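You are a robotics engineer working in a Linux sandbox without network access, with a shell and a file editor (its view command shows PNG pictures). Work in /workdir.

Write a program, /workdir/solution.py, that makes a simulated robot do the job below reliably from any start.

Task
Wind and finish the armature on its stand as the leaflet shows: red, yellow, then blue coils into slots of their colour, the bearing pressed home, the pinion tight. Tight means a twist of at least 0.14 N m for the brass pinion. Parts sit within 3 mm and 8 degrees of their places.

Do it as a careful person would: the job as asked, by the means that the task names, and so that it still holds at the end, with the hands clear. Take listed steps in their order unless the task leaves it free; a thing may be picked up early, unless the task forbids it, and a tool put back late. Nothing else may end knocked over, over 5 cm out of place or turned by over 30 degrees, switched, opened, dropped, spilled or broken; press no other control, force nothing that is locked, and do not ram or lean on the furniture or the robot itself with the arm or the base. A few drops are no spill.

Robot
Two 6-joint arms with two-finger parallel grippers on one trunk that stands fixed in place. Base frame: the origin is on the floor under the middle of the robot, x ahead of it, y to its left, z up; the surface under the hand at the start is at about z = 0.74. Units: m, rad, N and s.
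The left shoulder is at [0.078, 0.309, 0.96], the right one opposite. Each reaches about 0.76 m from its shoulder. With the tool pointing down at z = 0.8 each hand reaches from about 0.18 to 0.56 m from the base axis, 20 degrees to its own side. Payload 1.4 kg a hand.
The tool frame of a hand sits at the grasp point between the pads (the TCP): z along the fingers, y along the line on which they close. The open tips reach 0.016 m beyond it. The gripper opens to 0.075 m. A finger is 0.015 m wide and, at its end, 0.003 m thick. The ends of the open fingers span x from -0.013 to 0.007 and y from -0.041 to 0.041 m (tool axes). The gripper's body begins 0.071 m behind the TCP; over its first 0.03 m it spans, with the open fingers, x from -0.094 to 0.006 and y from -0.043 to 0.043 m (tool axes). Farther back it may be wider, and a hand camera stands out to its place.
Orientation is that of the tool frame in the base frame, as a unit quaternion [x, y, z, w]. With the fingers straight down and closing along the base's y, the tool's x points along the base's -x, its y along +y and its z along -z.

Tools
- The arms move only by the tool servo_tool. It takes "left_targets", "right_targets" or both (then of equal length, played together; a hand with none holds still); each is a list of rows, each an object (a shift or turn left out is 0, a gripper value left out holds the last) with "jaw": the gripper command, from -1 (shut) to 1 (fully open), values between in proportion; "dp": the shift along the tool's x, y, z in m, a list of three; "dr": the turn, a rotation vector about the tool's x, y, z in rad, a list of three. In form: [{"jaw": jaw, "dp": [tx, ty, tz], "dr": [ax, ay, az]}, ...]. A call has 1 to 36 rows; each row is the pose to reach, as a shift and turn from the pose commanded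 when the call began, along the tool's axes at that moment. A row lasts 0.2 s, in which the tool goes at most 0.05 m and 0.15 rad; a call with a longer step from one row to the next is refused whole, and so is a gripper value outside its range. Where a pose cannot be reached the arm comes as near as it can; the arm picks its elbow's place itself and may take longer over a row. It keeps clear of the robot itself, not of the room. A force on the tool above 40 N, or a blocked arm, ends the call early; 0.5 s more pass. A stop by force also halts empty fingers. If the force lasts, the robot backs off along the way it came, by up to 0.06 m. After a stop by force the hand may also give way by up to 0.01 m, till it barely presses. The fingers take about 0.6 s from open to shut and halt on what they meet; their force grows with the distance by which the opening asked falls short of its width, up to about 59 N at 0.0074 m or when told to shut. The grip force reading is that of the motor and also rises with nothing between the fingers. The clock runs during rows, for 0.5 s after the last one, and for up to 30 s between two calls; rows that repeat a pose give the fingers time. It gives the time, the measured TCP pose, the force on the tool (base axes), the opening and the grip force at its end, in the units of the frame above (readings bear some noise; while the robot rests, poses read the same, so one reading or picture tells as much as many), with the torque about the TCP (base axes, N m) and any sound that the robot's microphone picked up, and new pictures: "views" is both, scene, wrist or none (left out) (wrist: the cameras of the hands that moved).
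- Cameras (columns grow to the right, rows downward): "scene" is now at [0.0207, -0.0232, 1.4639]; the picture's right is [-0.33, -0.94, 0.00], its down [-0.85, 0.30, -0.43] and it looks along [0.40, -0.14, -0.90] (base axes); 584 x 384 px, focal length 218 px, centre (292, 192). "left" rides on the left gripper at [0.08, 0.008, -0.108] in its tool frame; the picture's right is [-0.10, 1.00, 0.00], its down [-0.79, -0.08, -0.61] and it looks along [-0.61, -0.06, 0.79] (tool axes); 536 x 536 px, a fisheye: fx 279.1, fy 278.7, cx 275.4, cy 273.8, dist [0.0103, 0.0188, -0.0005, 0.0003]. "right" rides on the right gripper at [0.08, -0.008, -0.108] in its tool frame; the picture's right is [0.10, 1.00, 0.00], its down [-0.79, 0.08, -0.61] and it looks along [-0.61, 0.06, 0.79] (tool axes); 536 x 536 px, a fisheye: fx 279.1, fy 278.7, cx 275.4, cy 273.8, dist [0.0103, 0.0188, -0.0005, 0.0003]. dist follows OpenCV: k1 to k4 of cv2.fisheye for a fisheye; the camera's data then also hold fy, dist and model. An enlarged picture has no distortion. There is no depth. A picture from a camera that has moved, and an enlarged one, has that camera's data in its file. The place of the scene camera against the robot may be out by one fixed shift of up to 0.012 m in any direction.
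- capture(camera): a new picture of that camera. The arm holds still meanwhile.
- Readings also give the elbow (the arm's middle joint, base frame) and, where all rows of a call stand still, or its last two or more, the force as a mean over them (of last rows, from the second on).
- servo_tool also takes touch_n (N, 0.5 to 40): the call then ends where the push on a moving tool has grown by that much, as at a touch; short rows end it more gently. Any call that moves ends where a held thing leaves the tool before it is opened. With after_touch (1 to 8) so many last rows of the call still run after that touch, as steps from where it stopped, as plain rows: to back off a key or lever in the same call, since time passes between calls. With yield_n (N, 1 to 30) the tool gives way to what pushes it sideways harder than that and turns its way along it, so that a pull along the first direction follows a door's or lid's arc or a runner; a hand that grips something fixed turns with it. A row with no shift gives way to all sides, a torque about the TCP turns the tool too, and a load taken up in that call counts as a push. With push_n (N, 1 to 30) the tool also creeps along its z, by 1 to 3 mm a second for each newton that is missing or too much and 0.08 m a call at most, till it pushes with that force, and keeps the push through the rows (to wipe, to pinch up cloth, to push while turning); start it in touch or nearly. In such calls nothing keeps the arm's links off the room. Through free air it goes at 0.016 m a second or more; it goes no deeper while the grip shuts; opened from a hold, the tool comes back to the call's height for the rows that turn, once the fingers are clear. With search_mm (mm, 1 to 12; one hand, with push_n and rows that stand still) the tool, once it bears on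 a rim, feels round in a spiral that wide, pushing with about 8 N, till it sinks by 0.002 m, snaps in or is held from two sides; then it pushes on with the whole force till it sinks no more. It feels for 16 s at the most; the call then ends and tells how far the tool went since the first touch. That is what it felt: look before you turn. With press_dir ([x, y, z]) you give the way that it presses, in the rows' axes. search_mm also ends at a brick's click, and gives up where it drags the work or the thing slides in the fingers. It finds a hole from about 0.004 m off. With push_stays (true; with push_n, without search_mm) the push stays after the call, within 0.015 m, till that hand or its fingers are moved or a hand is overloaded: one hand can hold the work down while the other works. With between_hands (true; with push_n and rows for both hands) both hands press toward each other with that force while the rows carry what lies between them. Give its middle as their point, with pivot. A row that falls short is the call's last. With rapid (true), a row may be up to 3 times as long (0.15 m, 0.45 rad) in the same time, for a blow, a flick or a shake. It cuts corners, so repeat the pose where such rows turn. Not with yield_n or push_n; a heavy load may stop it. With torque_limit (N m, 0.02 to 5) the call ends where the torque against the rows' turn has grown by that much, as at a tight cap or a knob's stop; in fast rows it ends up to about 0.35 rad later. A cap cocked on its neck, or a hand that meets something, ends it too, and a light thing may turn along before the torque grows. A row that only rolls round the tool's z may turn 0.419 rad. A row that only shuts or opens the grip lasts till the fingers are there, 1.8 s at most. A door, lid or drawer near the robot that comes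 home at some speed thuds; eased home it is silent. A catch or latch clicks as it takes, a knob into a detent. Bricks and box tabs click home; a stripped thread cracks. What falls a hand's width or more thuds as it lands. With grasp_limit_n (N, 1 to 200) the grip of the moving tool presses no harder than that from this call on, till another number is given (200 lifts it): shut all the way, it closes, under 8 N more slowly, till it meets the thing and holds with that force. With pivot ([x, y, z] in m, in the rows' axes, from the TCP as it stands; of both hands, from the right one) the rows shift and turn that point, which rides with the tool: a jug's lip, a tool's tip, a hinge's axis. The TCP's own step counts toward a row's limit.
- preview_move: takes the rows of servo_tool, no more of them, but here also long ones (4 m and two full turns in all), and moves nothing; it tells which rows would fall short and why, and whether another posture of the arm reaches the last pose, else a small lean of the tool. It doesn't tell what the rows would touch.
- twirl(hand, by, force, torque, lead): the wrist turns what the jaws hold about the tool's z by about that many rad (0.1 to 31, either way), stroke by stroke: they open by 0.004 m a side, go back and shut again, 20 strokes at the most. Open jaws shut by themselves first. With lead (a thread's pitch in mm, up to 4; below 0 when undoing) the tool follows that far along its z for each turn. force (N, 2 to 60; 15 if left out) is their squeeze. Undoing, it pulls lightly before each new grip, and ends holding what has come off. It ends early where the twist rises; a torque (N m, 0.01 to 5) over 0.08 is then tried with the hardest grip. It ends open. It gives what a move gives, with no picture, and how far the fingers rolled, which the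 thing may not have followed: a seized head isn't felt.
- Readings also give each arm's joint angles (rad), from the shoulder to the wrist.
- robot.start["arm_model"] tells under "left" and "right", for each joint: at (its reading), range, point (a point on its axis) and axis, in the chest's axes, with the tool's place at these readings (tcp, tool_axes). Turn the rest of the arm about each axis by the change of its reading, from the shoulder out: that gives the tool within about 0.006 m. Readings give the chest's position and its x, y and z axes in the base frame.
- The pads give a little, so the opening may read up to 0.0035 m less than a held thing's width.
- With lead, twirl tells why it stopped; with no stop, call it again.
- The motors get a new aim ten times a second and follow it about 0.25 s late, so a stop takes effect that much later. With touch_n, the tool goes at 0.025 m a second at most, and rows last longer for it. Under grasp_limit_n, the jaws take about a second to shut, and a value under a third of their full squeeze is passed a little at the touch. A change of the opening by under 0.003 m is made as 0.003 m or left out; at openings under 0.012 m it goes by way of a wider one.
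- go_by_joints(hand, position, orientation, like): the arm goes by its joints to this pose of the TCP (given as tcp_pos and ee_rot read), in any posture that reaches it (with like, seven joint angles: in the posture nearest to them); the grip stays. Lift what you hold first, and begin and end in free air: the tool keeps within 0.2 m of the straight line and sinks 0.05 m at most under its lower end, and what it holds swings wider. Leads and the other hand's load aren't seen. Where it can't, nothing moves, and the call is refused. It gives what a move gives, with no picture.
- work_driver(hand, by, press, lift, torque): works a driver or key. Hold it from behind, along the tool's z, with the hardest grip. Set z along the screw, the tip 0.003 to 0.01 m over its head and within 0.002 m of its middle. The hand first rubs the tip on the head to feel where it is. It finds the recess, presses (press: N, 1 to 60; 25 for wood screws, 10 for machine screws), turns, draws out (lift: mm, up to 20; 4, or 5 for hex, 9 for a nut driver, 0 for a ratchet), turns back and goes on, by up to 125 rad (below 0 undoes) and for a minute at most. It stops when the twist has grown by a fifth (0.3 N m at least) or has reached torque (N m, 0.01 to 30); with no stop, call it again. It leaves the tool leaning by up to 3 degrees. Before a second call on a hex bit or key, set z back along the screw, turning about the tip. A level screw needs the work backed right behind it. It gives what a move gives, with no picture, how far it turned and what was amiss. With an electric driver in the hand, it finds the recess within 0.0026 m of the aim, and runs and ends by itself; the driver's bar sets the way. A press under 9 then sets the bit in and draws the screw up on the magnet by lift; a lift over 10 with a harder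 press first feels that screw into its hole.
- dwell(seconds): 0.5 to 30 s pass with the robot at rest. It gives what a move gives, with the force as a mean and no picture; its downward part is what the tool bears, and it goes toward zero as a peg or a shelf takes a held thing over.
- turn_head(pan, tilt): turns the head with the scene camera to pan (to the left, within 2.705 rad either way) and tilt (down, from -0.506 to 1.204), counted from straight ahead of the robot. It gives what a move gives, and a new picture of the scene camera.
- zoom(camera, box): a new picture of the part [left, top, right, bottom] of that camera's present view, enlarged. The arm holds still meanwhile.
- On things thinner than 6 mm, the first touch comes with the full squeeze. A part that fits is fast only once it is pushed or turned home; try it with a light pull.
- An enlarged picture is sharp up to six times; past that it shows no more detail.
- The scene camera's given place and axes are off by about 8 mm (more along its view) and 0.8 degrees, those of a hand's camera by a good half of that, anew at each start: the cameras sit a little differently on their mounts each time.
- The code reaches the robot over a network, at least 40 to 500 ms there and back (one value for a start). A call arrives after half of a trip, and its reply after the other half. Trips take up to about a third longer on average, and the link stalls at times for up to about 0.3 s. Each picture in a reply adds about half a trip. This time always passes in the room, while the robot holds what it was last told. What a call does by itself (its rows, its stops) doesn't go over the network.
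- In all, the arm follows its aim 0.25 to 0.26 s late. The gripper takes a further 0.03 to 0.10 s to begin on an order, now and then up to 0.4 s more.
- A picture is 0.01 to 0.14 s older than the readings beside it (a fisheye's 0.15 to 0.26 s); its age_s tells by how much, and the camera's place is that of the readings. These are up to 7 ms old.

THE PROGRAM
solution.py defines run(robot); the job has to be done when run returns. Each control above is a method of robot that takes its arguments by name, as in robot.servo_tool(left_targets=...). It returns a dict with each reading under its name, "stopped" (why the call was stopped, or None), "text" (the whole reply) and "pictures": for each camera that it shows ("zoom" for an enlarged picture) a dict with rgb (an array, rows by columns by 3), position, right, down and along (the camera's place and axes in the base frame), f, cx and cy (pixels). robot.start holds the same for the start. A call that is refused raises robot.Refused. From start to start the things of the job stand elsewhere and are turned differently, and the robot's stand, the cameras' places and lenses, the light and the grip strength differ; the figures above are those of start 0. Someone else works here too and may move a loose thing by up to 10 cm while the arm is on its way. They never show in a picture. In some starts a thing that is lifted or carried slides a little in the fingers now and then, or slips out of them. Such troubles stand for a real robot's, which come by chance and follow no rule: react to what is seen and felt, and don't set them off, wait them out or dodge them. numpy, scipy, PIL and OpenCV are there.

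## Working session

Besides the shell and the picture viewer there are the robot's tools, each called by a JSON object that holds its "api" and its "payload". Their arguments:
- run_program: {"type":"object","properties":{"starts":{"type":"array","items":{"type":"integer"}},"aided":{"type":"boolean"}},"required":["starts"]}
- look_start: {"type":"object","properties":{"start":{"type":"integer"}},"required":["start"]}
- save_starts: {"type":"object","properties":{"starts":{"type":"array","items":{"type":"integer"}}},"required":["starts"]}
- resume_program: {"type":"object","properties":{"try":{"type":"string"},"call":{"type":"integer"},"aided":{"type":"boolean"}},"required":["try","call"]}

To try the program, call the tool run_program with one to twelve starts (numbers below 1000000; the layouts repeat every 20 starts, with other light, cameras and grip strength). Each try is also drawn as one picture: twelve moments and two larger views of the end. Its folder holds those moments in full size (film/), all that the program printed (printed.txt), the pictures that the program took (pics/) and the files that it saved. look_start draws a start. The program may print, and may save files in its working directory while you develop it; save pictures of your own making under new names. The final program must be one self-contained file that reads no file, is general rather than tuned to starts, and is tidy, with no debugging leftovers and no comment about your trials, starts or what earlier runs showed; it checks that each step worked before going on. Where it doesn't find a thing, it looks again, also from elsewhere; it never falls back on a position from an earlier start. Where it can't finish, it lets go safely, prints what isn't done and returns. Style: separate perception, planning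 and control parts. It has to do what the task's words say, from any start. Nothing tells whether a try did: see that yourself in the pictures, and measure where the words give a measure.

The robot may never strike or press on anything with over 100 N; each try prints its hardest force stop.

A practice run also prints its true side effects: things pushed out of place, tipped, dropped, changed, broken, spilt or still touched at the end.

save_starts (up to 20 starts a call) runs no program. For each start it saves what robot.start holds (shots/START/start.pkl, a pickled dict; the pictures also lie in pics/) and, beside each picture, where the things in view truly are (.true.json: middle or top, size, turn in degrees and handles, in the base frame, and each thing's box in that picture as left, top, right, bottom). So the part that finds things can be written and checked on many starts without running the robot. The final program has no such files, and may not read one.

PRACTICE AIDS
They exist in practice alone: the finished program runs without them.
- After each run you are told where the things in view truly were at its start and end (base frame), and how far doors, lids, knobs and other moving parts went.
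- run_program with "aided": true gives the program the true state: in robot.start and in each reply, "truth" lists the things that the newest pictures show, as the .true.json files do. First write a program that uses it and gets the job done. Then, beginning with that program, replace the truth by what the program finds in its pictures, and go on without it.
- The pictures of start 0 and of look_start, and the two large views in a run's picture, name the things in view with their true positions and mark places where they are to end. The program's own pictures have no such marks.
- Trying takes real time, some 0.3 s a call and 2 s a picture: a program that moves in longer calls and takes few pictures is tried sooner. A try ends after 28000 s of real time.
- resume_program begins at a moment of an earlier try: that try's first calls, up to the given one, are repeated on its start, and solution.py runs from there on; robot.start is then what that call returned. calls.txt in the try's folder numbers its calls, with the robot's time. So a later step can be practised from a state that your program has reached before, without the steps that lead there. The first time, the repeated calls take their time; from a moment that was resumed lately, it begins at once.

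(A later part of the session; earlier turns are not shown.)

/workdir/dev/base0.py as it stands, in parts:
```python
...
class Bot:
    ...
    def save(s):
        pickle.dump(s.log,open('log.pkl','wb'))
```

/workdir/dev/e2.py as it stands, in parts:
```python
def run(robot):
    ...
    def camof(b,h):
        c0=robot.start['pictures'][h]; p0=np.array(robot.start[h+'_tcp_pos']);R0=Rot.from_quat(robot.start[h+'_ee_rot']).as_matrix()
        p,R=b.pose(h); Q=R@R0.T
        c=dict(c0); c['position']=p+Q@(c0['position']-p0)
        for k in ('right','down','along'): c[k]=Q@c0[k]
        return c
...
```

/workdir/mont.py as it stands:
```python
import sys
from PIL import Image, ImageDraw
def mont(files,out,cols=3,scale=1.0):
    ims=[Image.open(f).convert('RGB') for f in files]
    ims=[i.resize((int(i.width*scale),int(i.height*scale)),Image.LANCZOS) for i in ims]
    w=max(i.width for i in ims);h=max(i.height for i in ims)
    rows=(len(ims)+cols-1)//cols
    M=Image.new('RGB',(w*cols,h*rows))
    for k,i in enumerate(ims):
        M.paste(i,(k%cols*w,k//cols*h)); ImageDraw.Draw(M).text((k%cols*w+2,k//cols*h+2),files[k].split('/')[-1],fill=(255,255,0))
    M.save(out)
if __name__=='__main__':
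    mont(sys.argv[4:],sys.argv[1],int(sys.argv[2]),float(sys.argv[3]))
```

{"api": "run_program", "payload": {"starts": [0]}}

```text
start 0: the program ran to its end; ended at 140 s after 93 calls; force stops 0; side effects: none; picture: runs/005_start0/film.png
truly, at the start (base frame, m): unwound core middle [0.53, -0.26, 0.828], turned -70.0 degrees; red sleeved coil middle [0.495, 0.038, 0.768], turned 0.0 degrees; red sleeved coil middle [0.495, 0.08, 0.768], turned 0.0 degrees; yellow sleeved coil middle [0.495, 0.122, 0.772], turned 0.0 degrees; yellow sleeved coil middle [0.495, 0.164, 0.772], turned 0.0 degrees; blue sleeved coil middle [0.495, 0.206, 0.776], turned 0.0 degrees; blue sleeved coil middle [0.495, 0.248, 0.776], turned 0.0 degrees; binding band middle [0.587, -0.376, 0.746], turned -82.0 degrees; shaft collar middle [0.541, -0.127, 0.744], turned -74.0 degrees; cooling fan middle [0.365, -0.255, 0.745], turned -73.0 degrees; ball bearing middle [0.405, -0.44, 0.744], turned -118.0 degrees; brass pinion middle [0.394, -0.352, 0.749], turned -117.0 degrees
truly, at the end (base frame, m): unwound core middle [0.53, -0.26, 0.828], turned -70.0 degrees; red sleeved coil middle [0.495, 0.038, 0.768], turned 0.0 degrees; red sleeved coil middle [0.495, 0.08, 0.768], turned 0.0 degrees; yellow sleeved coil middle [0.495, 0.122, 0.772], turned 0.0 degrees; yellow sleeved coil middle [0.495, 0.164, 0.772], turned 0.0 degrees; blue sleeved coil middle [0.495, 0.206, 0.776], turned 0.0 degrees; blue sleeved coil middle [0.495, 0.248, 0.776], turned 0.0 degrees; binding band middle [0.587, -0.376, 0.746], turned -82.0 degrees; shaft collar middle [0.541, -0.127, 0.744], turned -74.0 degrees; cooling fan middle [0.365, -0.255, 0.745], turned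 -73.0 degrees; brass pinion middle [0.394, -0.352, 0.749], turned -117.0 degrees; leaflet middle [0.801, -0.17, 0.873], turned -84.0 degrees

right go [ 0.435 -0.255  0.785] err [-3.5 -0.6 -1.6] [-0.2126  0.7758 -0.2446] None [-6.6, 0.5, 0.5]
right go [ 0.4    -0.2556  0.87  ] err [13.2 -2.3 -6.7] [0.3326 0.3585 0.1442] None [5.9, 1.9, -0.1]
right go [ 0.4   -0.352  0.87 ] err [-3.  -3.5 -2.6] [-0.3668  1.5102 -1.0676] None [6.5, -0.3, -1.7]
right go [ 0.379 -0.352  0.79 ] err [-3.9  1.4 -2.8] [0.6875 0.1146 0.5729] None [-2.9, -0.4, 1.7]
right go [ 0.354 -0.352  0.785] err [ 7.3 -1.8  4. ] [-0.2214 -2.0482 -0.0593] None [4.9, 0.1, -2.2]
right go [ 0.464 -0.352  0.79 ] err [-6.8  1.5 -0.3] [0.0984 1.4623 0.2367] None [-8.4, 0.2, 1.0]
right go [ 0.4    -0.3505  0.87  ] err [10.7  3.9 -7.3] [-0.3324  0.8247 -0.1441] None [6.6, -0.7, 0.1]
right go [ 0.4  -0.44  0.87] err [-13.2  -1.1  -2.1] [-1.4185  1.3957 -2.1947] None [-3.1, 2.3, -1.9]
right go [ 0.39  -0.44   0.785] err [1.4 0.8 1.8] [ 0.8021 -0.3438  0.6875] None [-7.8, 1.8, 2.3]
right go [ 0.365 -0.44   0.78 ] err [ 8.4 -5.3  4.7] [-0.9237 -2.3002  0.346 ] None [5.2, -2.6, -2.0]
right go [ 0.475 -0.44   0.785] err [-2.2 -0.6 -1.8] [ 0.2366  0.3185 -0.0983] None [-7.6, 1.6, 1.7]
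right go [ 0.4    -0.4406  0.87  ] err [12.1  5.7 -6.2] [-0.6992  1.0531 -1.2114] None [7.3, -2.0, -0.6]
right go [ 0.4   -0.376  0.87 ] err [-13.   -3.6  -0.7] [0.6794 3.0044 1.44  ] None [5.6, -2.7, 0.0]
right go [ 0.572 -0.376  0.786] err [ 4.6 -1.2  0.1] [-0.1546 -0.6421 -0.4885] None [-10.4, 1.0, -0.4]
right go [ 0.547 -0.376  0.781] err [7.7 2.8 0.7] [ 0.2807 -2.0482 -0.1621] None [7.7, -0.1, -1.3]
right go [ 0.42 -0.37  0.9 ] err [12.   0.6 -2. ] [ 1.2356 -4.8182  0.3381] None [2.8, 0.2, -2.0]
right go [ 0.44 -0.26  0.93] err [-6.6 -2.7 11.2] [ 0.1727 -1.25    1.9708] None [-7.4, 0.0, -2.5]
right go [ 0.47  -0.26   0.935] err [-2.4 -1.5  1.3] [-0.6754  0.9687 -0.6994] None [-10.2, -1.1, -3.3]
right go [ 0.48  -0.3    0.935] err [-0.3 -0.1  2.3] [ 0.1    -0.2141  0.9641] None [8.1, 1.9, 2.8]
right go [ 0.48  -0.26   0.885] err [2.2 0.4 0.4] [ 0.5093 -0.6542 -0.7087] None [8.8, 0.5, 0.2]
right go [ 0.44 -0.26  0.87] err [6.8 1.  7.1] [ 0.0332 -2.2849 -0.9786] None [5.7, 1.3, -0.8]
right go [ 0.4  -0.12  0.93] err [-1.2 -2.4 -1.5] [-1.0154 -0.0359 -0.179 ] None [-7.0, -3.7, -2.9]
left go [0.4  0.12 0.93] err [ 0.8 -1.   2.4] [-0.1255 -0.2425 -0.4293] None [-5.4, 1.4, -1.1]
right go [ 0.4  -0.12  0.9 ] err [-0.1  1.1  0.9] [ 0.3332 -0.3282  1.0042] None [-7.7, 0.3, -1.9]
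left go [0.42 0.06 0.88] err [ 0.4 -2.4  2.2] [-0.1146  0.      0.573 ] None [-6.0, 4.5, -1.1]
```

```bash
cd /workdir; R=runs/005_start0; python3 mont.py view/a.png 5 0.62 $R/collar?.png $R/fan?.png $R/pinion?.png $R/bearing?.png $R/band?.png $R/sock1.png $R/sock3.png; python3 mont.py view/b.png 3 0.8 $(ls $R/pics/*_{left,right}.png | grep -v 000) $R/hand0.png $R/core3.png $R/core4.png; ls $R/*.png | wc -l
```

```text
29
```

View /workdir/view/a.png

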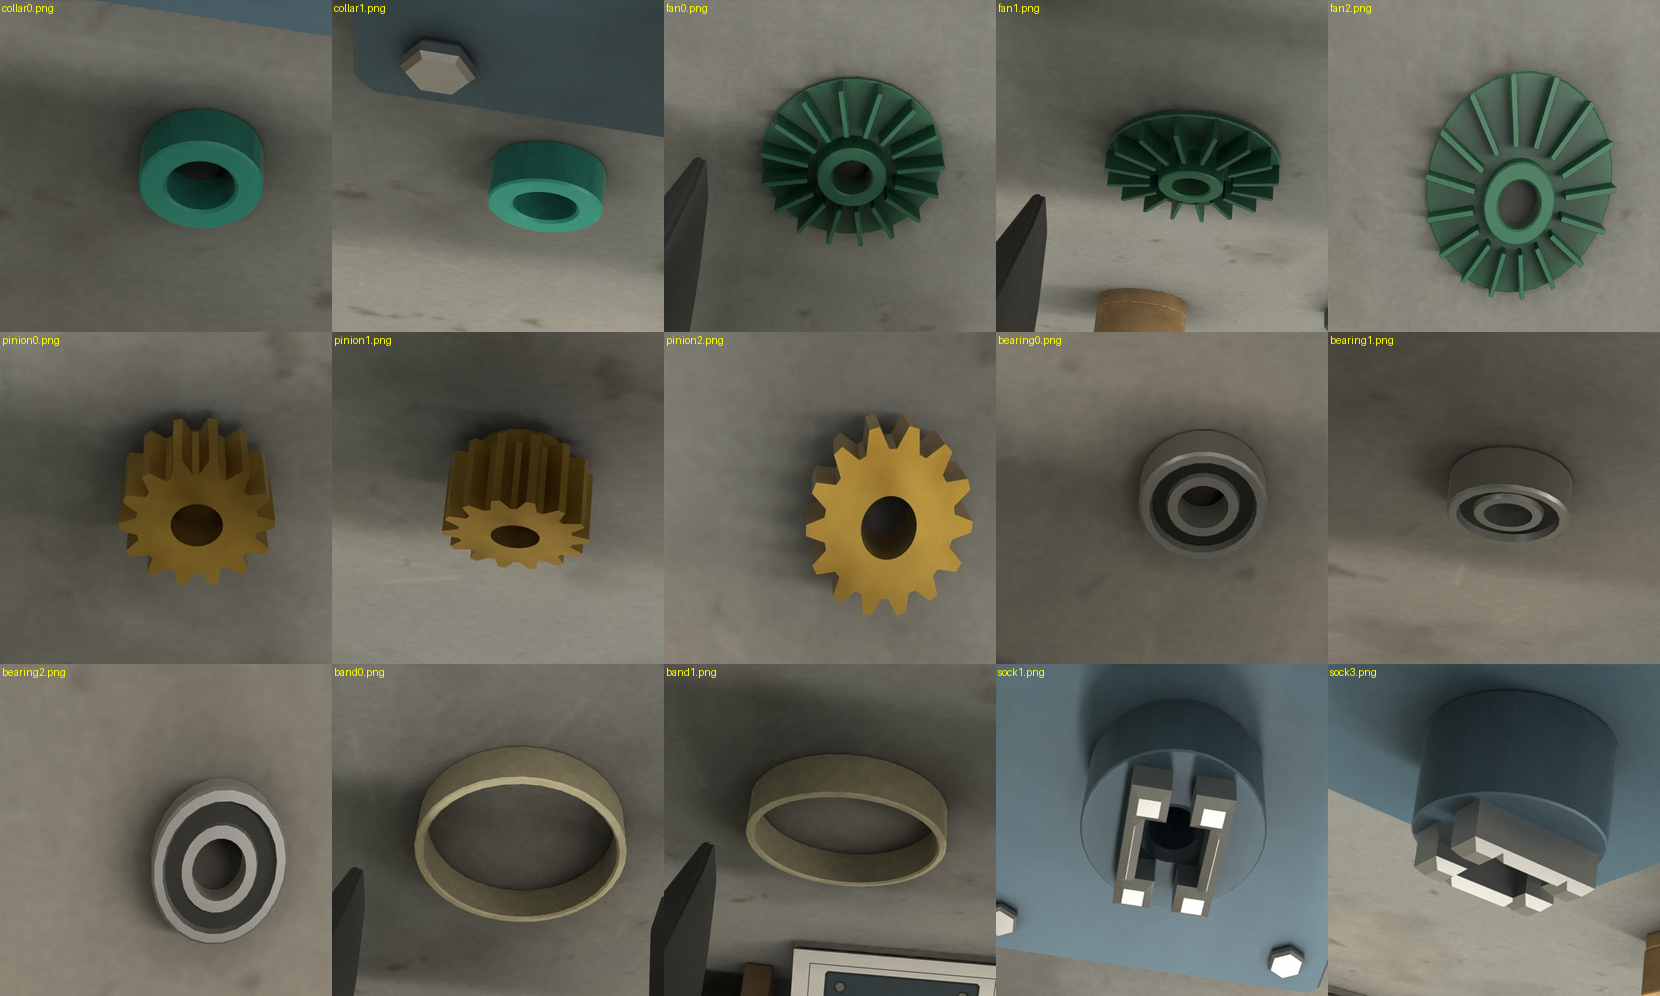

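View /workdir/view/b.png

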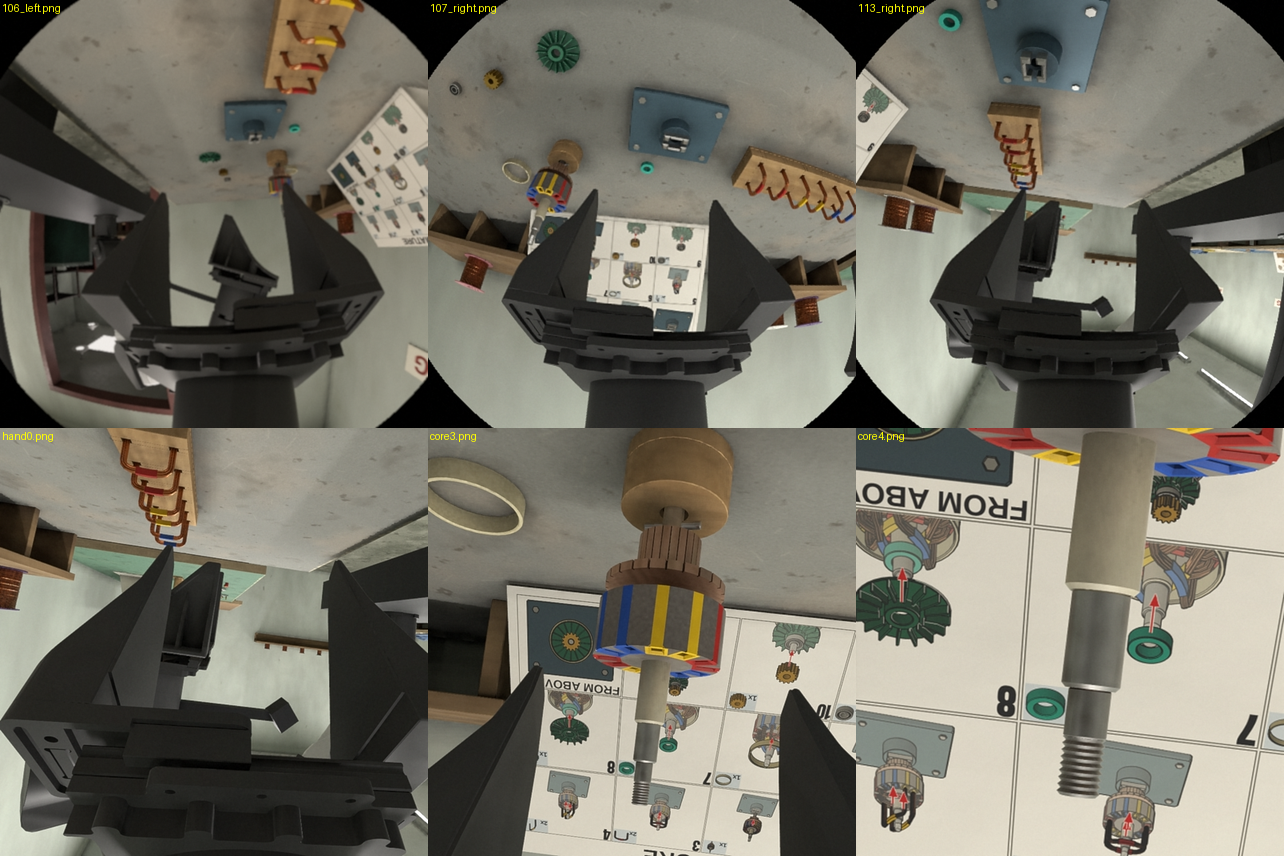

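```bash
cd /workdir; python3 - <<'E'
import pickle,numpy as np
from PIL import Image
M=Image.new('RGB',(5*320,4*300))
for s in range(20):
    p=pickle.load(open(f'shots/{s}/start.pkl','rb'))['pictures']
    a=p['right']['rgb']
    M.paste(Image.fromarray(a[100:400,90:490]).resize((320,240)),(s%5*320,s//5*300))
    M.paste(Image.fromarray(p['scene']['rgb'][150:210,130:450]),(s%5*320,s//5*300+240))
    print(s,[np.median(p[c]['rgb'][100:220,150:400].reshape(-1,3),0) for c in ('right','left')], p['left']['f'],p['left']['cx'],p['right']['dist'])
M.save('view/a.png')
E
```

```text
0 [array([135., 134., 123.]), array([132., 126., 113.])] 279.1 275.4 [ 0.0103  0.0188 -0.0005  0.0003]
1 [array([103., 104.,  94.]), array([111., 112., 104.])] 279.1 275.4 [ 0.0103  0.0188 -0.0005  0.0003]
2 [array([117., 122., 114.]), array([117., 114., 104.])] 279.1 275.4 [ 0.0103  0.0188 -0.0005  0.0003]
3 [array([118., 126., 129.]), array([125., 129., 128.])] 279.1 275.4 [ 0.0103  0.0188 -0.0005  0.0003]
4 [array([103., 102.,  89.]), array([141., 138., 121.])] 279.1 275.4 [ 0.0103  0.0188 -0.0005  0.0003]
5 [array([95., 94., 83.]), array([94., 95., 84.])] 279.1 275.4 [ 0.0103  0.0188 -0.0005  0.0003]
6 [array([113., 119., 113.]), array([149., 152., 144.])] 279.1 275.4 [ 0.0103  0.0188 -0.0005  0.0003]
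7 [array([114., 118., 112.]), array([107., 110., 103.])] 279.1 275.4 [ 0.0103  0.0188 -0.0005  0.0003]
8 [array([110., 109.,  94.]), array([144., 153., 141.])] 279.1 275.4 [ 0.0103  0.0188 -0.0005  0.0003]
9 [array([105., 110., 106.]), array([123., 126., 119.])] 279.1 275.4 [ 0.0103  0.0188 -0.0005  0.0003]
10 [array([115., 119., 113.]), array([128., 129., 120.])] 279.1 275.4 [ 0.0103  0.0188 -0.0005  0.0003]
11 [array([126., 133., 127.]), array([142., 145., 138.])] 279.1 275.4 [ 0.0103  0.0188 -0.0005  0.0003]
12 [array([ 95., 100.,  95.]), array([127., 122., 112.])] 279.1 275.4 [ 0.0103  0.0188 -0.0005  0.0003]
13 [array([ 95., 100.,  91.]), array([116., 113.,  98.])] 279.1 275.4 [ 0.0103  0.0188 -0.0005  0.0003]
14 [array([113., 117., 109.]), array([115., 119., 111.])] 279.1 275.4 [ 0.0103  0.0188 -0.0005  0.0003]
15 [array([109., 112., 104.]), array([120., 117., 106.])] 279.1 275.4 [ 0.0103  0.0188 -0.0005  0.0003]
16 [array([105., 107.,  97.]), array([116., 118., 110.])] 279.1 275.4 [ 0.0103  0.0188 -0.0005  0.0003]
17 [array([106., 112., 108.]), array([139., 150., 146.])] 279.1 275.4 [ 0.0103  0.0188 -0.0005  0.0003]
18 [array([120., 118., 108.]), array([128., 134., 126.])] 279.1 275.4 [ 0.0103  0.0188 -0.0005  0.0003]
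19 [array([135., 131., 114.]), array([126., 129., 117.])] 279.1 275.4 [ 0.0103  0.0188 -0.0005  0.0003]
```

View /workdir/view/a.png

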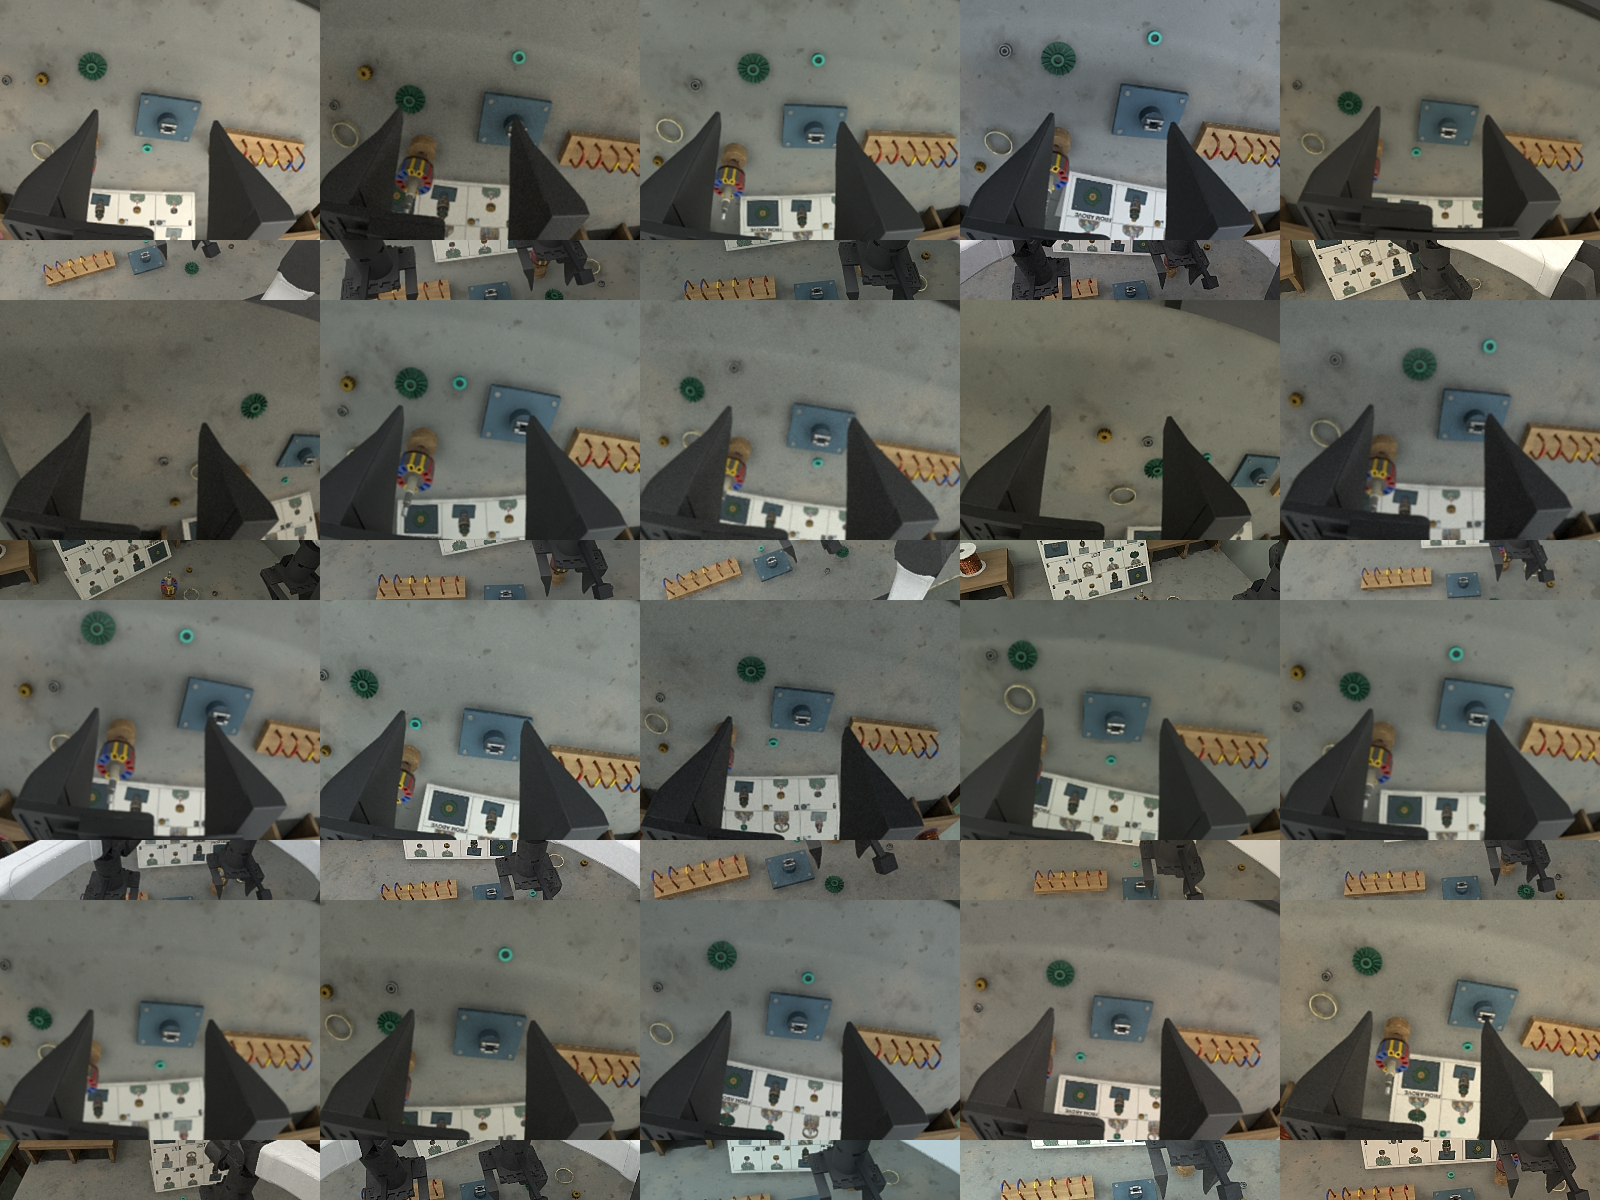

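```bash
mkdir -p /workdir/src; cd /workdir; cat > src/10_geometry.py <<'E'
# ======================================================================================
# Geometry: a pose is a 4 x 4 matrix, lengths are in metres
# ======================================================================================

MM = 1e-3
DEG = np.pi / 180
X, Y, Z = np.eye(3)
ORIGIN = np.zeros(3)


def rotation(vector):
    return Rotation.from_rotvec(np.asarray(vector, float)).as_matrix()


def rotation_vector(matrix):
    return Rotation.from_matrix(matrix).as_rotvec()


def pose(position=ORIGIN, axes=np.eye(3)):
    result = np.eye(4)
    result[:3, :3], result[:3, 3] = axes, position
    return result


def inverse(frame):
    return pose(-frame[:3, :3].T @ frame[:3, 3], frame[:3, :3].T)


def apply(frame, points):
    return np.asarray(points) @ frame[:3, :3].T + frame[:3, 3]


def upright(position, heading=0.0):
    return pose(position, rotation(heading * Z))


def shifted(frame, shift):
    return pose(frame[:3, 3] + shift, frame[:3, :3])


def nudged(frame, step):
    """The frame shifted by step[:3] and turned about its origin by step[3:] (outer axes)."""
    return pose(frame[:3, 3] + step[:3], rotation(step[3:]) @ frame[:3, :3])


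def difference(goal, frame):
    """The step that nudges frame onto goal."""
    return np.r_[goal[:3, 3] - frame[:3, 3], rotation_vector(goal[:3, :3] @ frame[:3, :3].T)]


def unit(vectors):
    return vectors / (np.linalg.norm(vectors, axis=-1, keepdims=True) + 1e-12)


def norm(vector):
    return float(np.linalg.norm(vector))


def wrap(angle, period=2 * np.pi):
    return (angle + period / 2) % period - period / 2


def heading_of(frame):
    return np.arctan2(frame[1, 0], frame[0, 0])


def lean_of(frame):
    return np.arccos(np.clip(frame[2, 2], -1, 1))


def radial(angles):
    angles = np.asarray(angles, float)
    return np.stack([np.cos(angles), np.sin(angles), np.zeros_like(angles)], -1)


E
cat > src/20_fit.py <<'E'
# ======================================================================================
# Perception: pictures, and fitting the outline of a known shape to them
# ======================================================================================

class View:
    """A white-balanced picture with its camera."""

    def __init__(self, picture, white=np.ones(3)):
        self.rgb = cv2.GaussianBlur(picture["rgb"].astype(np.float32), (0, 0), 0.7)
        self.rgb *= (white.mean() / white).astype(np.float32)
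        axes = np.column_stack([picture["right"], picture["down"], picture["along"]])
        self.pose = pose(picture["position"], Rotation.from_matrix(axes).as_matrix())
        self.focal = np.array([picture["f"], picture.get("fy", picture["f"])])
        self.centre = np.array([picture["cx"], picture["cy"]]) - 0.5
        self.dist = picture["dist"] if picture.get("model") == "fisheye" else None
        self.size = np.array(self.rgb.shape[1::-1])

    @cached_property
    def hsv(self):
        return to_hsv(self.rgb)

    @property
    def eye(self):
        return self.pose[:3, 3]

    def project(self, points):
        local = (np.asarray(points) - self.eye) @ self.pose[:3, :3]
        if self.dist is None:
            return self.centre + self.focal * local[..., :2] / np.maximum(local[..., 2:], 1e-4)
        off_axis = np.linalg.norm(local[..., :2], axis=-1, keepdims=True) + 1e-12
        angle = np.arctan2(off_axis, local[..., 2:])
        bent = angle * np.polyval(np.r_[self.dist[::-1], 1.0], angle ** 2)
        return self.centre + self.focal * bent * local[..., :2] / off_axis

    def ray(self, pixels):
        flat = (np.asarray(pixels, float) - self.centre) / self.focal
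        if self.dist is not None:
            bent = np.linalg.norm(flat, axis=-1, keepdims=True) + 1e-12
            angle = bent
            for _ in range(8):
                angle = bent / np.polyval(np.r_[self.dist[::-1], 1.0], angle ** 2)
            flat = flat / bent * np.tan(np.minimum(angle, 1.5))
        return unit(np.concatenate([flat, np.ones_like(flat[..., :1])], -1)) @ self.pose[:3, :3].T

    def on_level(self, pixels, height):
        """Where the rays of these pixels meet the level plane at this height."""
        rays = self.ray(pixels)
        return self.eye + rays * (height - self.eye[2]) / np.minimum(rays[..., 2:], -1e-3)

    def shows(self, pixels, border=4):
        return np.all((pixels > border) & (pixels < self.size - 1 - border), axis=-1)

    def pixels_per_metre(self, point):
        side = unit(np.cross(point - self.eye, self.pose[:3, 1])) * MM
        return norm(self.project(point + side) - self.project(point)) / MM

    def sample(self, pixels):
        grid = pixels.astype(np.float32)
        return cv2.remap(self.rgb, grid[..., 0], grid[..., 1], cv2.INTER_LINEAR, borderMode=cv2.BORDER_REPLICATE)

    def colours_at(self, pixels):
        index = np.clip(np.rint(pixels).astype(int), 0, self.size - 1)
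        return self.hsv[index[..., 1], index[..., 0]]


def to_hsv(rgb):
    return cv2.cvtColor(np.ascontiguousarray(rgb, np.float32), cv2.COLOR_RGB2HSV)


def colour(hue, spread, least, most=1.0, darkest=14.0):
    """A test on HSV values for a range of hue and saturation."""
    def test(hsv):
        return ((np.abs(wrap(hsv[..., 0] - hue, 360.0)) <= spread) & (hsv[..., 1] >= least)
                & (hsv[..., 1] <= most) & (hsv[..., 2] >= darkest))
    return test


def border_of(inside):
    """An edge test: this colour on the inner side and another on the outer."""
    return lambda a, b: inside(a) & ~inside(b)


def between(inside, outside):
    return lambda a, b: inside(a) & outside(b)


def brighter(ratio, inside=None):
    """An edge test: the inner side is brighter by this ratio (darker, for a ratio under 1)."""
    def test(a, b):
        step = a[..., 2] > ratio * b[..., 2] if ratio > 1 else a[..., 2] < ratio * b[..., 2]
        return step if inside is None else step & inside(a)
    return test


class Outline:
    """Points on the visible edges of a shape, in its own frame, as seen from an eye.

    Each point has the edge's direction, a direction into the inner side and a colour test.
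    Sizes are given in millimetres.
    """

    def __init__(self, eye):
        self.eye = eye / MM
        self.tests, self.rows = [], []

    def add(self, points, along, inward, test):
        if test not in self.tests:
            self.tests.append(test)
        kind = np.full((len(points), 1), self.tests.index(test))
        self.rows.append(np.hstack([points, np.broadcast_to(along, points.shape),
                                    np.broadcast_to(inward, points.shape), kind]))

    def line(self, start, end, inward, test, gap=1.5):
        start, end = np.asarray(start, float), np.asarray(end, float)
        count = max(1, int(round(norm(end - start) / gap)))
        share = (np.arange(count)[:, None] + 0.5) / count
        self.add(start + share * (end - start), unit(end - start), inward, test)

    def loop(self, corners, test, gap=1.5, trim=0.1):
        """A flat convex face; the edges stop short of its corners."""
        corners = np.asarray(corners, float)
        for start, end in zip(corners, np.roll(corners, -1, 0)):
            cut = trim * (end - start)
            self.line(start + cut, end - cut, unit(corners.mean(0) - (start + end) / 2), test, gap)

    def circle(self, radius, height, test, inward=(-1, 0), side=0, count=60):
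        """A level circle; inward is (outward, upward); side 1 or -1 keeps its near or far part."""
        out = radial((np.arange(count) + 0.5) * 2 * np.pi / count)
        if side:
            out = out[side * (out @ self.eye - radius) > 0.1 * norm(self.eye[:2])]
        self.add(out * radius + height * Z, np.cross(Z, out), inward[0] * out + inward[1] * Z, test)

    def flanks(self, radius, low, high, test, gap=1.5):
        """The two straight sides of an upright cylinder."""
        distance = norm(self.eye[:2])
        if distance > 1.5 * radius:
            for sign in (-1, 1):
                out = radial(np.arctan2(self.eye[1], self.eye[0]) + sign * np.arccos(radius / distance))
                self.line(out * radius + low * Z, out * radius + high * Z, -out, test, gap)

    def hide(self, radius, low, high):
        """Drops the points so far that lie behind this upright cylinder."""
        rows = np.vstack(self.rows)
        start, way = rows[:, :3], self.eye - rows[:, :3]
        square = (way[:, :2] ** 2).sum(1) + 1e-9
        nearest = -(start[:, :2] * way[:, :2]).sum(1) / square
        half = np.sqrt(np.maximum(nearest ** 2 - ((start[:, :2] ** 2).sum(1) - radius ** 2) / square, 0))
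        levels = (np.array([[low], [high]]) - start[:, 2]) / (way[:, 2] + 1e-9)
        enter = np.maximum(np.maximum(nearest - half, levels.min(0)), 0)
        leave = np.minimum(np.minimum(nearest + half, levels.max(0)), 1)
        self.rows = [rows[leave <= enter]]


class Probes:
    """The outline of a shape laid over a view: short scan lines across its edges."""

    SIDE = 3

    def __init__(self, view, shape, frame):
        outline = shape(apply(inverse(frame), view.eye))
        rows = np.vstack(outline.rows)
        points = rows[:, :3] * MM
        pixels, along, inward = (view.project(apply(frame, points + 0.1 * MM * way))
                                 for way in (0, rows[:, 3:6], rows[:, 6:9]))
        along = along - pixels
        step = 0.1 * MM * view.pixels_per_metre(frame[:3, 3])
        normals = unit(along[:, ::-1] * (1, -1))
        facing = ((inward - pixels) * normals).sum(1)
        keep = view.shows(pixels) & (np.linalg.norm(along, axis=1) > 0.15 * step) & (np.abs(facing) > 0.08 * step)
        self.view, self.tests, self.kinds = view, outline.tests, rows[keep, 9]
        self.points, self.pixels = points[keep], pixels[keep]
        self.normals = (-np.sign(facing)[:, None] * normals)[keep]

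    def passes(self, inner, outer):
        passed = np.zeros(inner.shape[:-1], bool)
        for kind, test in enumerate(self.tests):
            rows = self.kinds == kind
            passed[rows] = test(inner[rows], outer[rows])
        return passed

    def best_shift(self, reach, stride):
        """The shift in the picture, within reach, at which most colour tests pass, and their share."""
        steps = np.arange(-(reach // stride), reach // stride + 1) * stride
        shifts = np.stack(np.meshgrid(steps, steps), -1).reshape(-1, 2)
        if not len(self.points):
            return np.zeros(2), 0.0
        spots, side = self.pixels[:, None] + shifts, max(stride, 2.0) * self.normals[:, None]
        score = self.passes(self.view.colours_at(spots - side), self.view.colours_at(spots + side)).mean(0)
        score = cv2.GaussianBlur(score.reshape(len(steps), -1), (0, 0), 0.6).ravel()
        return shifts[score.argmax()], score.max()

    def scan(self, reach):
        """Finds along each scan line the colour steps that pass its test, as offsets in pixels."""
        self.offsets = np.full((len(self.points), 1), 1e3)
        if not len(self.points):
            return
        steps = np.arange(-reach - self.SIDE, reach + self.SIDE + 1)
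        lines = self.pixels[:, None] + steps[:, None] * self.normals[:, None]
        across = self.normals[:, None, ::-1] * (1, -1)
        profile = sum(self.view.sample(lines + k * across) for k in (-1.2, 0, 1.2)) / 3
        slope = np.pad(profile[:, 2:] - profile[:, :-2], ((0, 0), (1, 1), (0, 0)))
        slope = np.linalg.norm(slope - 0.6 * slope.mean(-1, keepdims=True), axis=-1)
        before, here, after = (slope[:, self.SIDE + k:len(steps) - self.SIDE + k] for k in (-1, 0, 1))
        hsv = to_hsv(profile)
        found = (here >= before) & (here > after) & (here > 1.5)
        found &= here > 0.6 * maximum_filter1d(slope, 7, axis=1)[:, self.SIDE:-self.SIDE]
        found &= self.passes(hsv[:, :-2 * self.SIDE], hsv[:, 2 * self.SIDE:]) & self.view.shows(lines[:, self.SIDE:-self.SIDE])
        peak = 0.5 * (before - after) / np.minimum(before - 2 * here + after, -1e-6)
        self.offsets = np.where(found, steps[self.SIDE:-self.SIDE] + peak, 1e3)

    def offsets_at(self, frame):
        return ((self.view.project(apply(frame, self.points)) - self.pixels) * self.normals).sum(1)

    def misses(self, frame):
        """How far each point lies from the nearest step on its scan line."""
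        gaps = self.offsets - self.offsets_at(frame)[:, None]
        return gaps[np.arange(len(gaps)), np.abs(gaps).argmin(1)]


class Fit:
    """A fitted pose, the share of the outline that supports it in each view, and its doubt."""

    def __init__(self, frame, shares, doubt):
        self.pose, self.shares, self.doubt = frame, shares, doubt
        self.share = float(np.mean(shares))


def spread(shift, lean, turn):
    """How far a pose may be from its guess: in millimetres, and degrees of lean and of turn."""
    return np.r_[np.broadcast_to(shift, 3) * MM, lean * DEG, lean * DEG, turn * DEG]


def slide_onto(view, shape, guess, reach):
    """The guess moved across the view, by up to reach, to where its outline matches best."""
    scale = view.pixels_per_metre(guess[:3, 3])
    pixels = max(reach * scale, 4.0)
    shift, score = Probes(view, shape, guess).best_shift(pixels, float(np.clip(pixels / 16, 1.5, 5)))
    ray = view.ray(view.project(guess[:3, 3]) + shift)
    return pose(view.eye + ray * norm(guess[:3, 3] - view.eye), guess[:3, :3]), score


def fit_shape(views, shape, guess, leeway, reach=2 * MM, start=None):
    """The pose at which the shape's outline lies on the edges in the views.

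    The leeway holds it to the guess along the shape's own axes; reach is how far edges are sought.
    """
    frame = guess if start is None else start
    to_own = np.kron(np.eye(2), guess[:3, :3].T) / leeway[:, None]
    for share_of_reach in (1.0, 0.5, 0.25, 0.0):
        probes = [Probes(view, shape, frame) for view in views]
        widths = [max(2.5, share_of_reach * reach * view.pixels_per_metre(frame[:3, 3])) for view in views]
        for probe, width in zip(probes, widths):
            probe.scan(int(width) + 2)
        slopes = [np.column_stack([(probe.offsets_at(nudged(frame, 1e-5 * e)) - probe.offsets_at(frame)) / 1e-5
                                   for e in np.eye(6)]) for probe in probes]
        for narrowing in (1.2, 1.0, 0.8, 0.7, 0.6):
            normal, pull = to_own.T @ to_own, to_own.T @ to_own @ difference(guess, frame)
            for probe, slope, width in zip(probes, slopes, widths):
                misses = probe.misses(frame)
                weights = np.maximum(1 - (misses / (narrowing * width)) ** 2, 0) ** 2 / max(1.0, 0.4 * width) ** 2
                normal += slope.T @ (weights[:, None] * slope)
                pull += slope.T @ (weights * misses)
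            frame = nudged(frame, np.linalg.solve(normal, pull))
    shares = [np.mean(np.abs(probe.misses(frame)) < 1.2) if len(probe.points) > 10 else 0.0 for probe in probes]
    return Fit(frame, shares, np.sqrt(np.diag(np.linalg.inv(normal))))


E
cat > src/00_head.py <<'E'
"""Winds and finishes an armature on its stand."""

from functools import cached_property, partial

import cv2
import numpy as np
from scipy.ndimage import maximum_filter1d
from scipy.spatial.transform import Rotation


E
cat > dev/dv.py <<'E'
# dev helpers: loads src modules into one namespace
import glob,pickle,json,os,sys
for _f in sorted(glob.glob('/workdir/src/*.py')): exec(compile(open(_f).read(),_f,'exec'))
np.set_printoptions(precision=3,suppress=True,linewidth=200)
def loadpic(path):
    if path.endswith('.pkl'): return pickle.load(open(path,'rb'))
    d=json.load(open(path[:-4]+'.json')); d={k:(np.array(v) if isinstance(v,list) else v) for k,v in d.items()}
    d['rgb']=cv2.imread(path)[...,::-1].copy(); return d
def overlay(view,items,scale=2,gain=1.3,crop=None):
    im=np.clip(view.rgb*gain,0,255).astype(np.uint8)
    im=cv2.resize(im,None,fx=scale,fy=scale,interpolation=cv2.INTER_CUBIC)
    allp=[]
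    for shape,frame in items:
        p=Probes(view,shape,frame); p.scan(5); m=p.misses(frame) if len(p.points) else []
        for uv,mm in zip(p.pixels,m):
            c=(0,255,0) if abs(mm)<1.2 else (255,160,0) if abs(mm)<6 else (255,0,255)
            cv2.circle(im,tuple(np.rint(((uv+0.5)*scale-0.5)*8).astype(int)),int(8*1.2),c,-1,cv2.LINE_AA,3)
        allp.append(p.pixels)
    if crop and sum(map(len,allp)):
        a=np.vstack(allp)*scale; lo=np.maximum(a.min(0)-crop,0).astype(int); hi=(a.max(0)+crop).astype(int)
        im=im[lo[1]:hi[1],lo[0]:hi[0]]
    return im
def sheet(ims,out='/workdir/view/a.png',cols=3,size=None,labels=None):
    if size: ims=[cv2.resize(i,None,fx=size/max(i.shape[:2]),fy=size/max(i.shape[:2]),interpolation=cv2.INTER_AREA) for i in ims]
    h=max(i.shape[0] for i in ims); w=max(i.shape[1] for i in ims); rows=(len(ims)+cols-1)//cols
    M=np.zeros((h*rows,w*cols,3),np.uint8)
    for k,i in enumerate(ims):
        M[k//cols*h:k//cols*h+i.shape[0],k%cols*w:k%cols*w+i.shape[1]]=i
        if labels: cv2.putText(M,str(labels[k]),(k%cols*w+3,k//cols*h+14),0,0.45,(255,255,0),1,cv2.LINE_AA)
    cv2.imwrite(out,M[...,::-1])
E
R=runs/005_start0; python3 mont.py view/a.png 2 1.4 $R/stand0.png $R/stand1.png $R/core0.png $R/core5.png
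```

```text
(no output)
```

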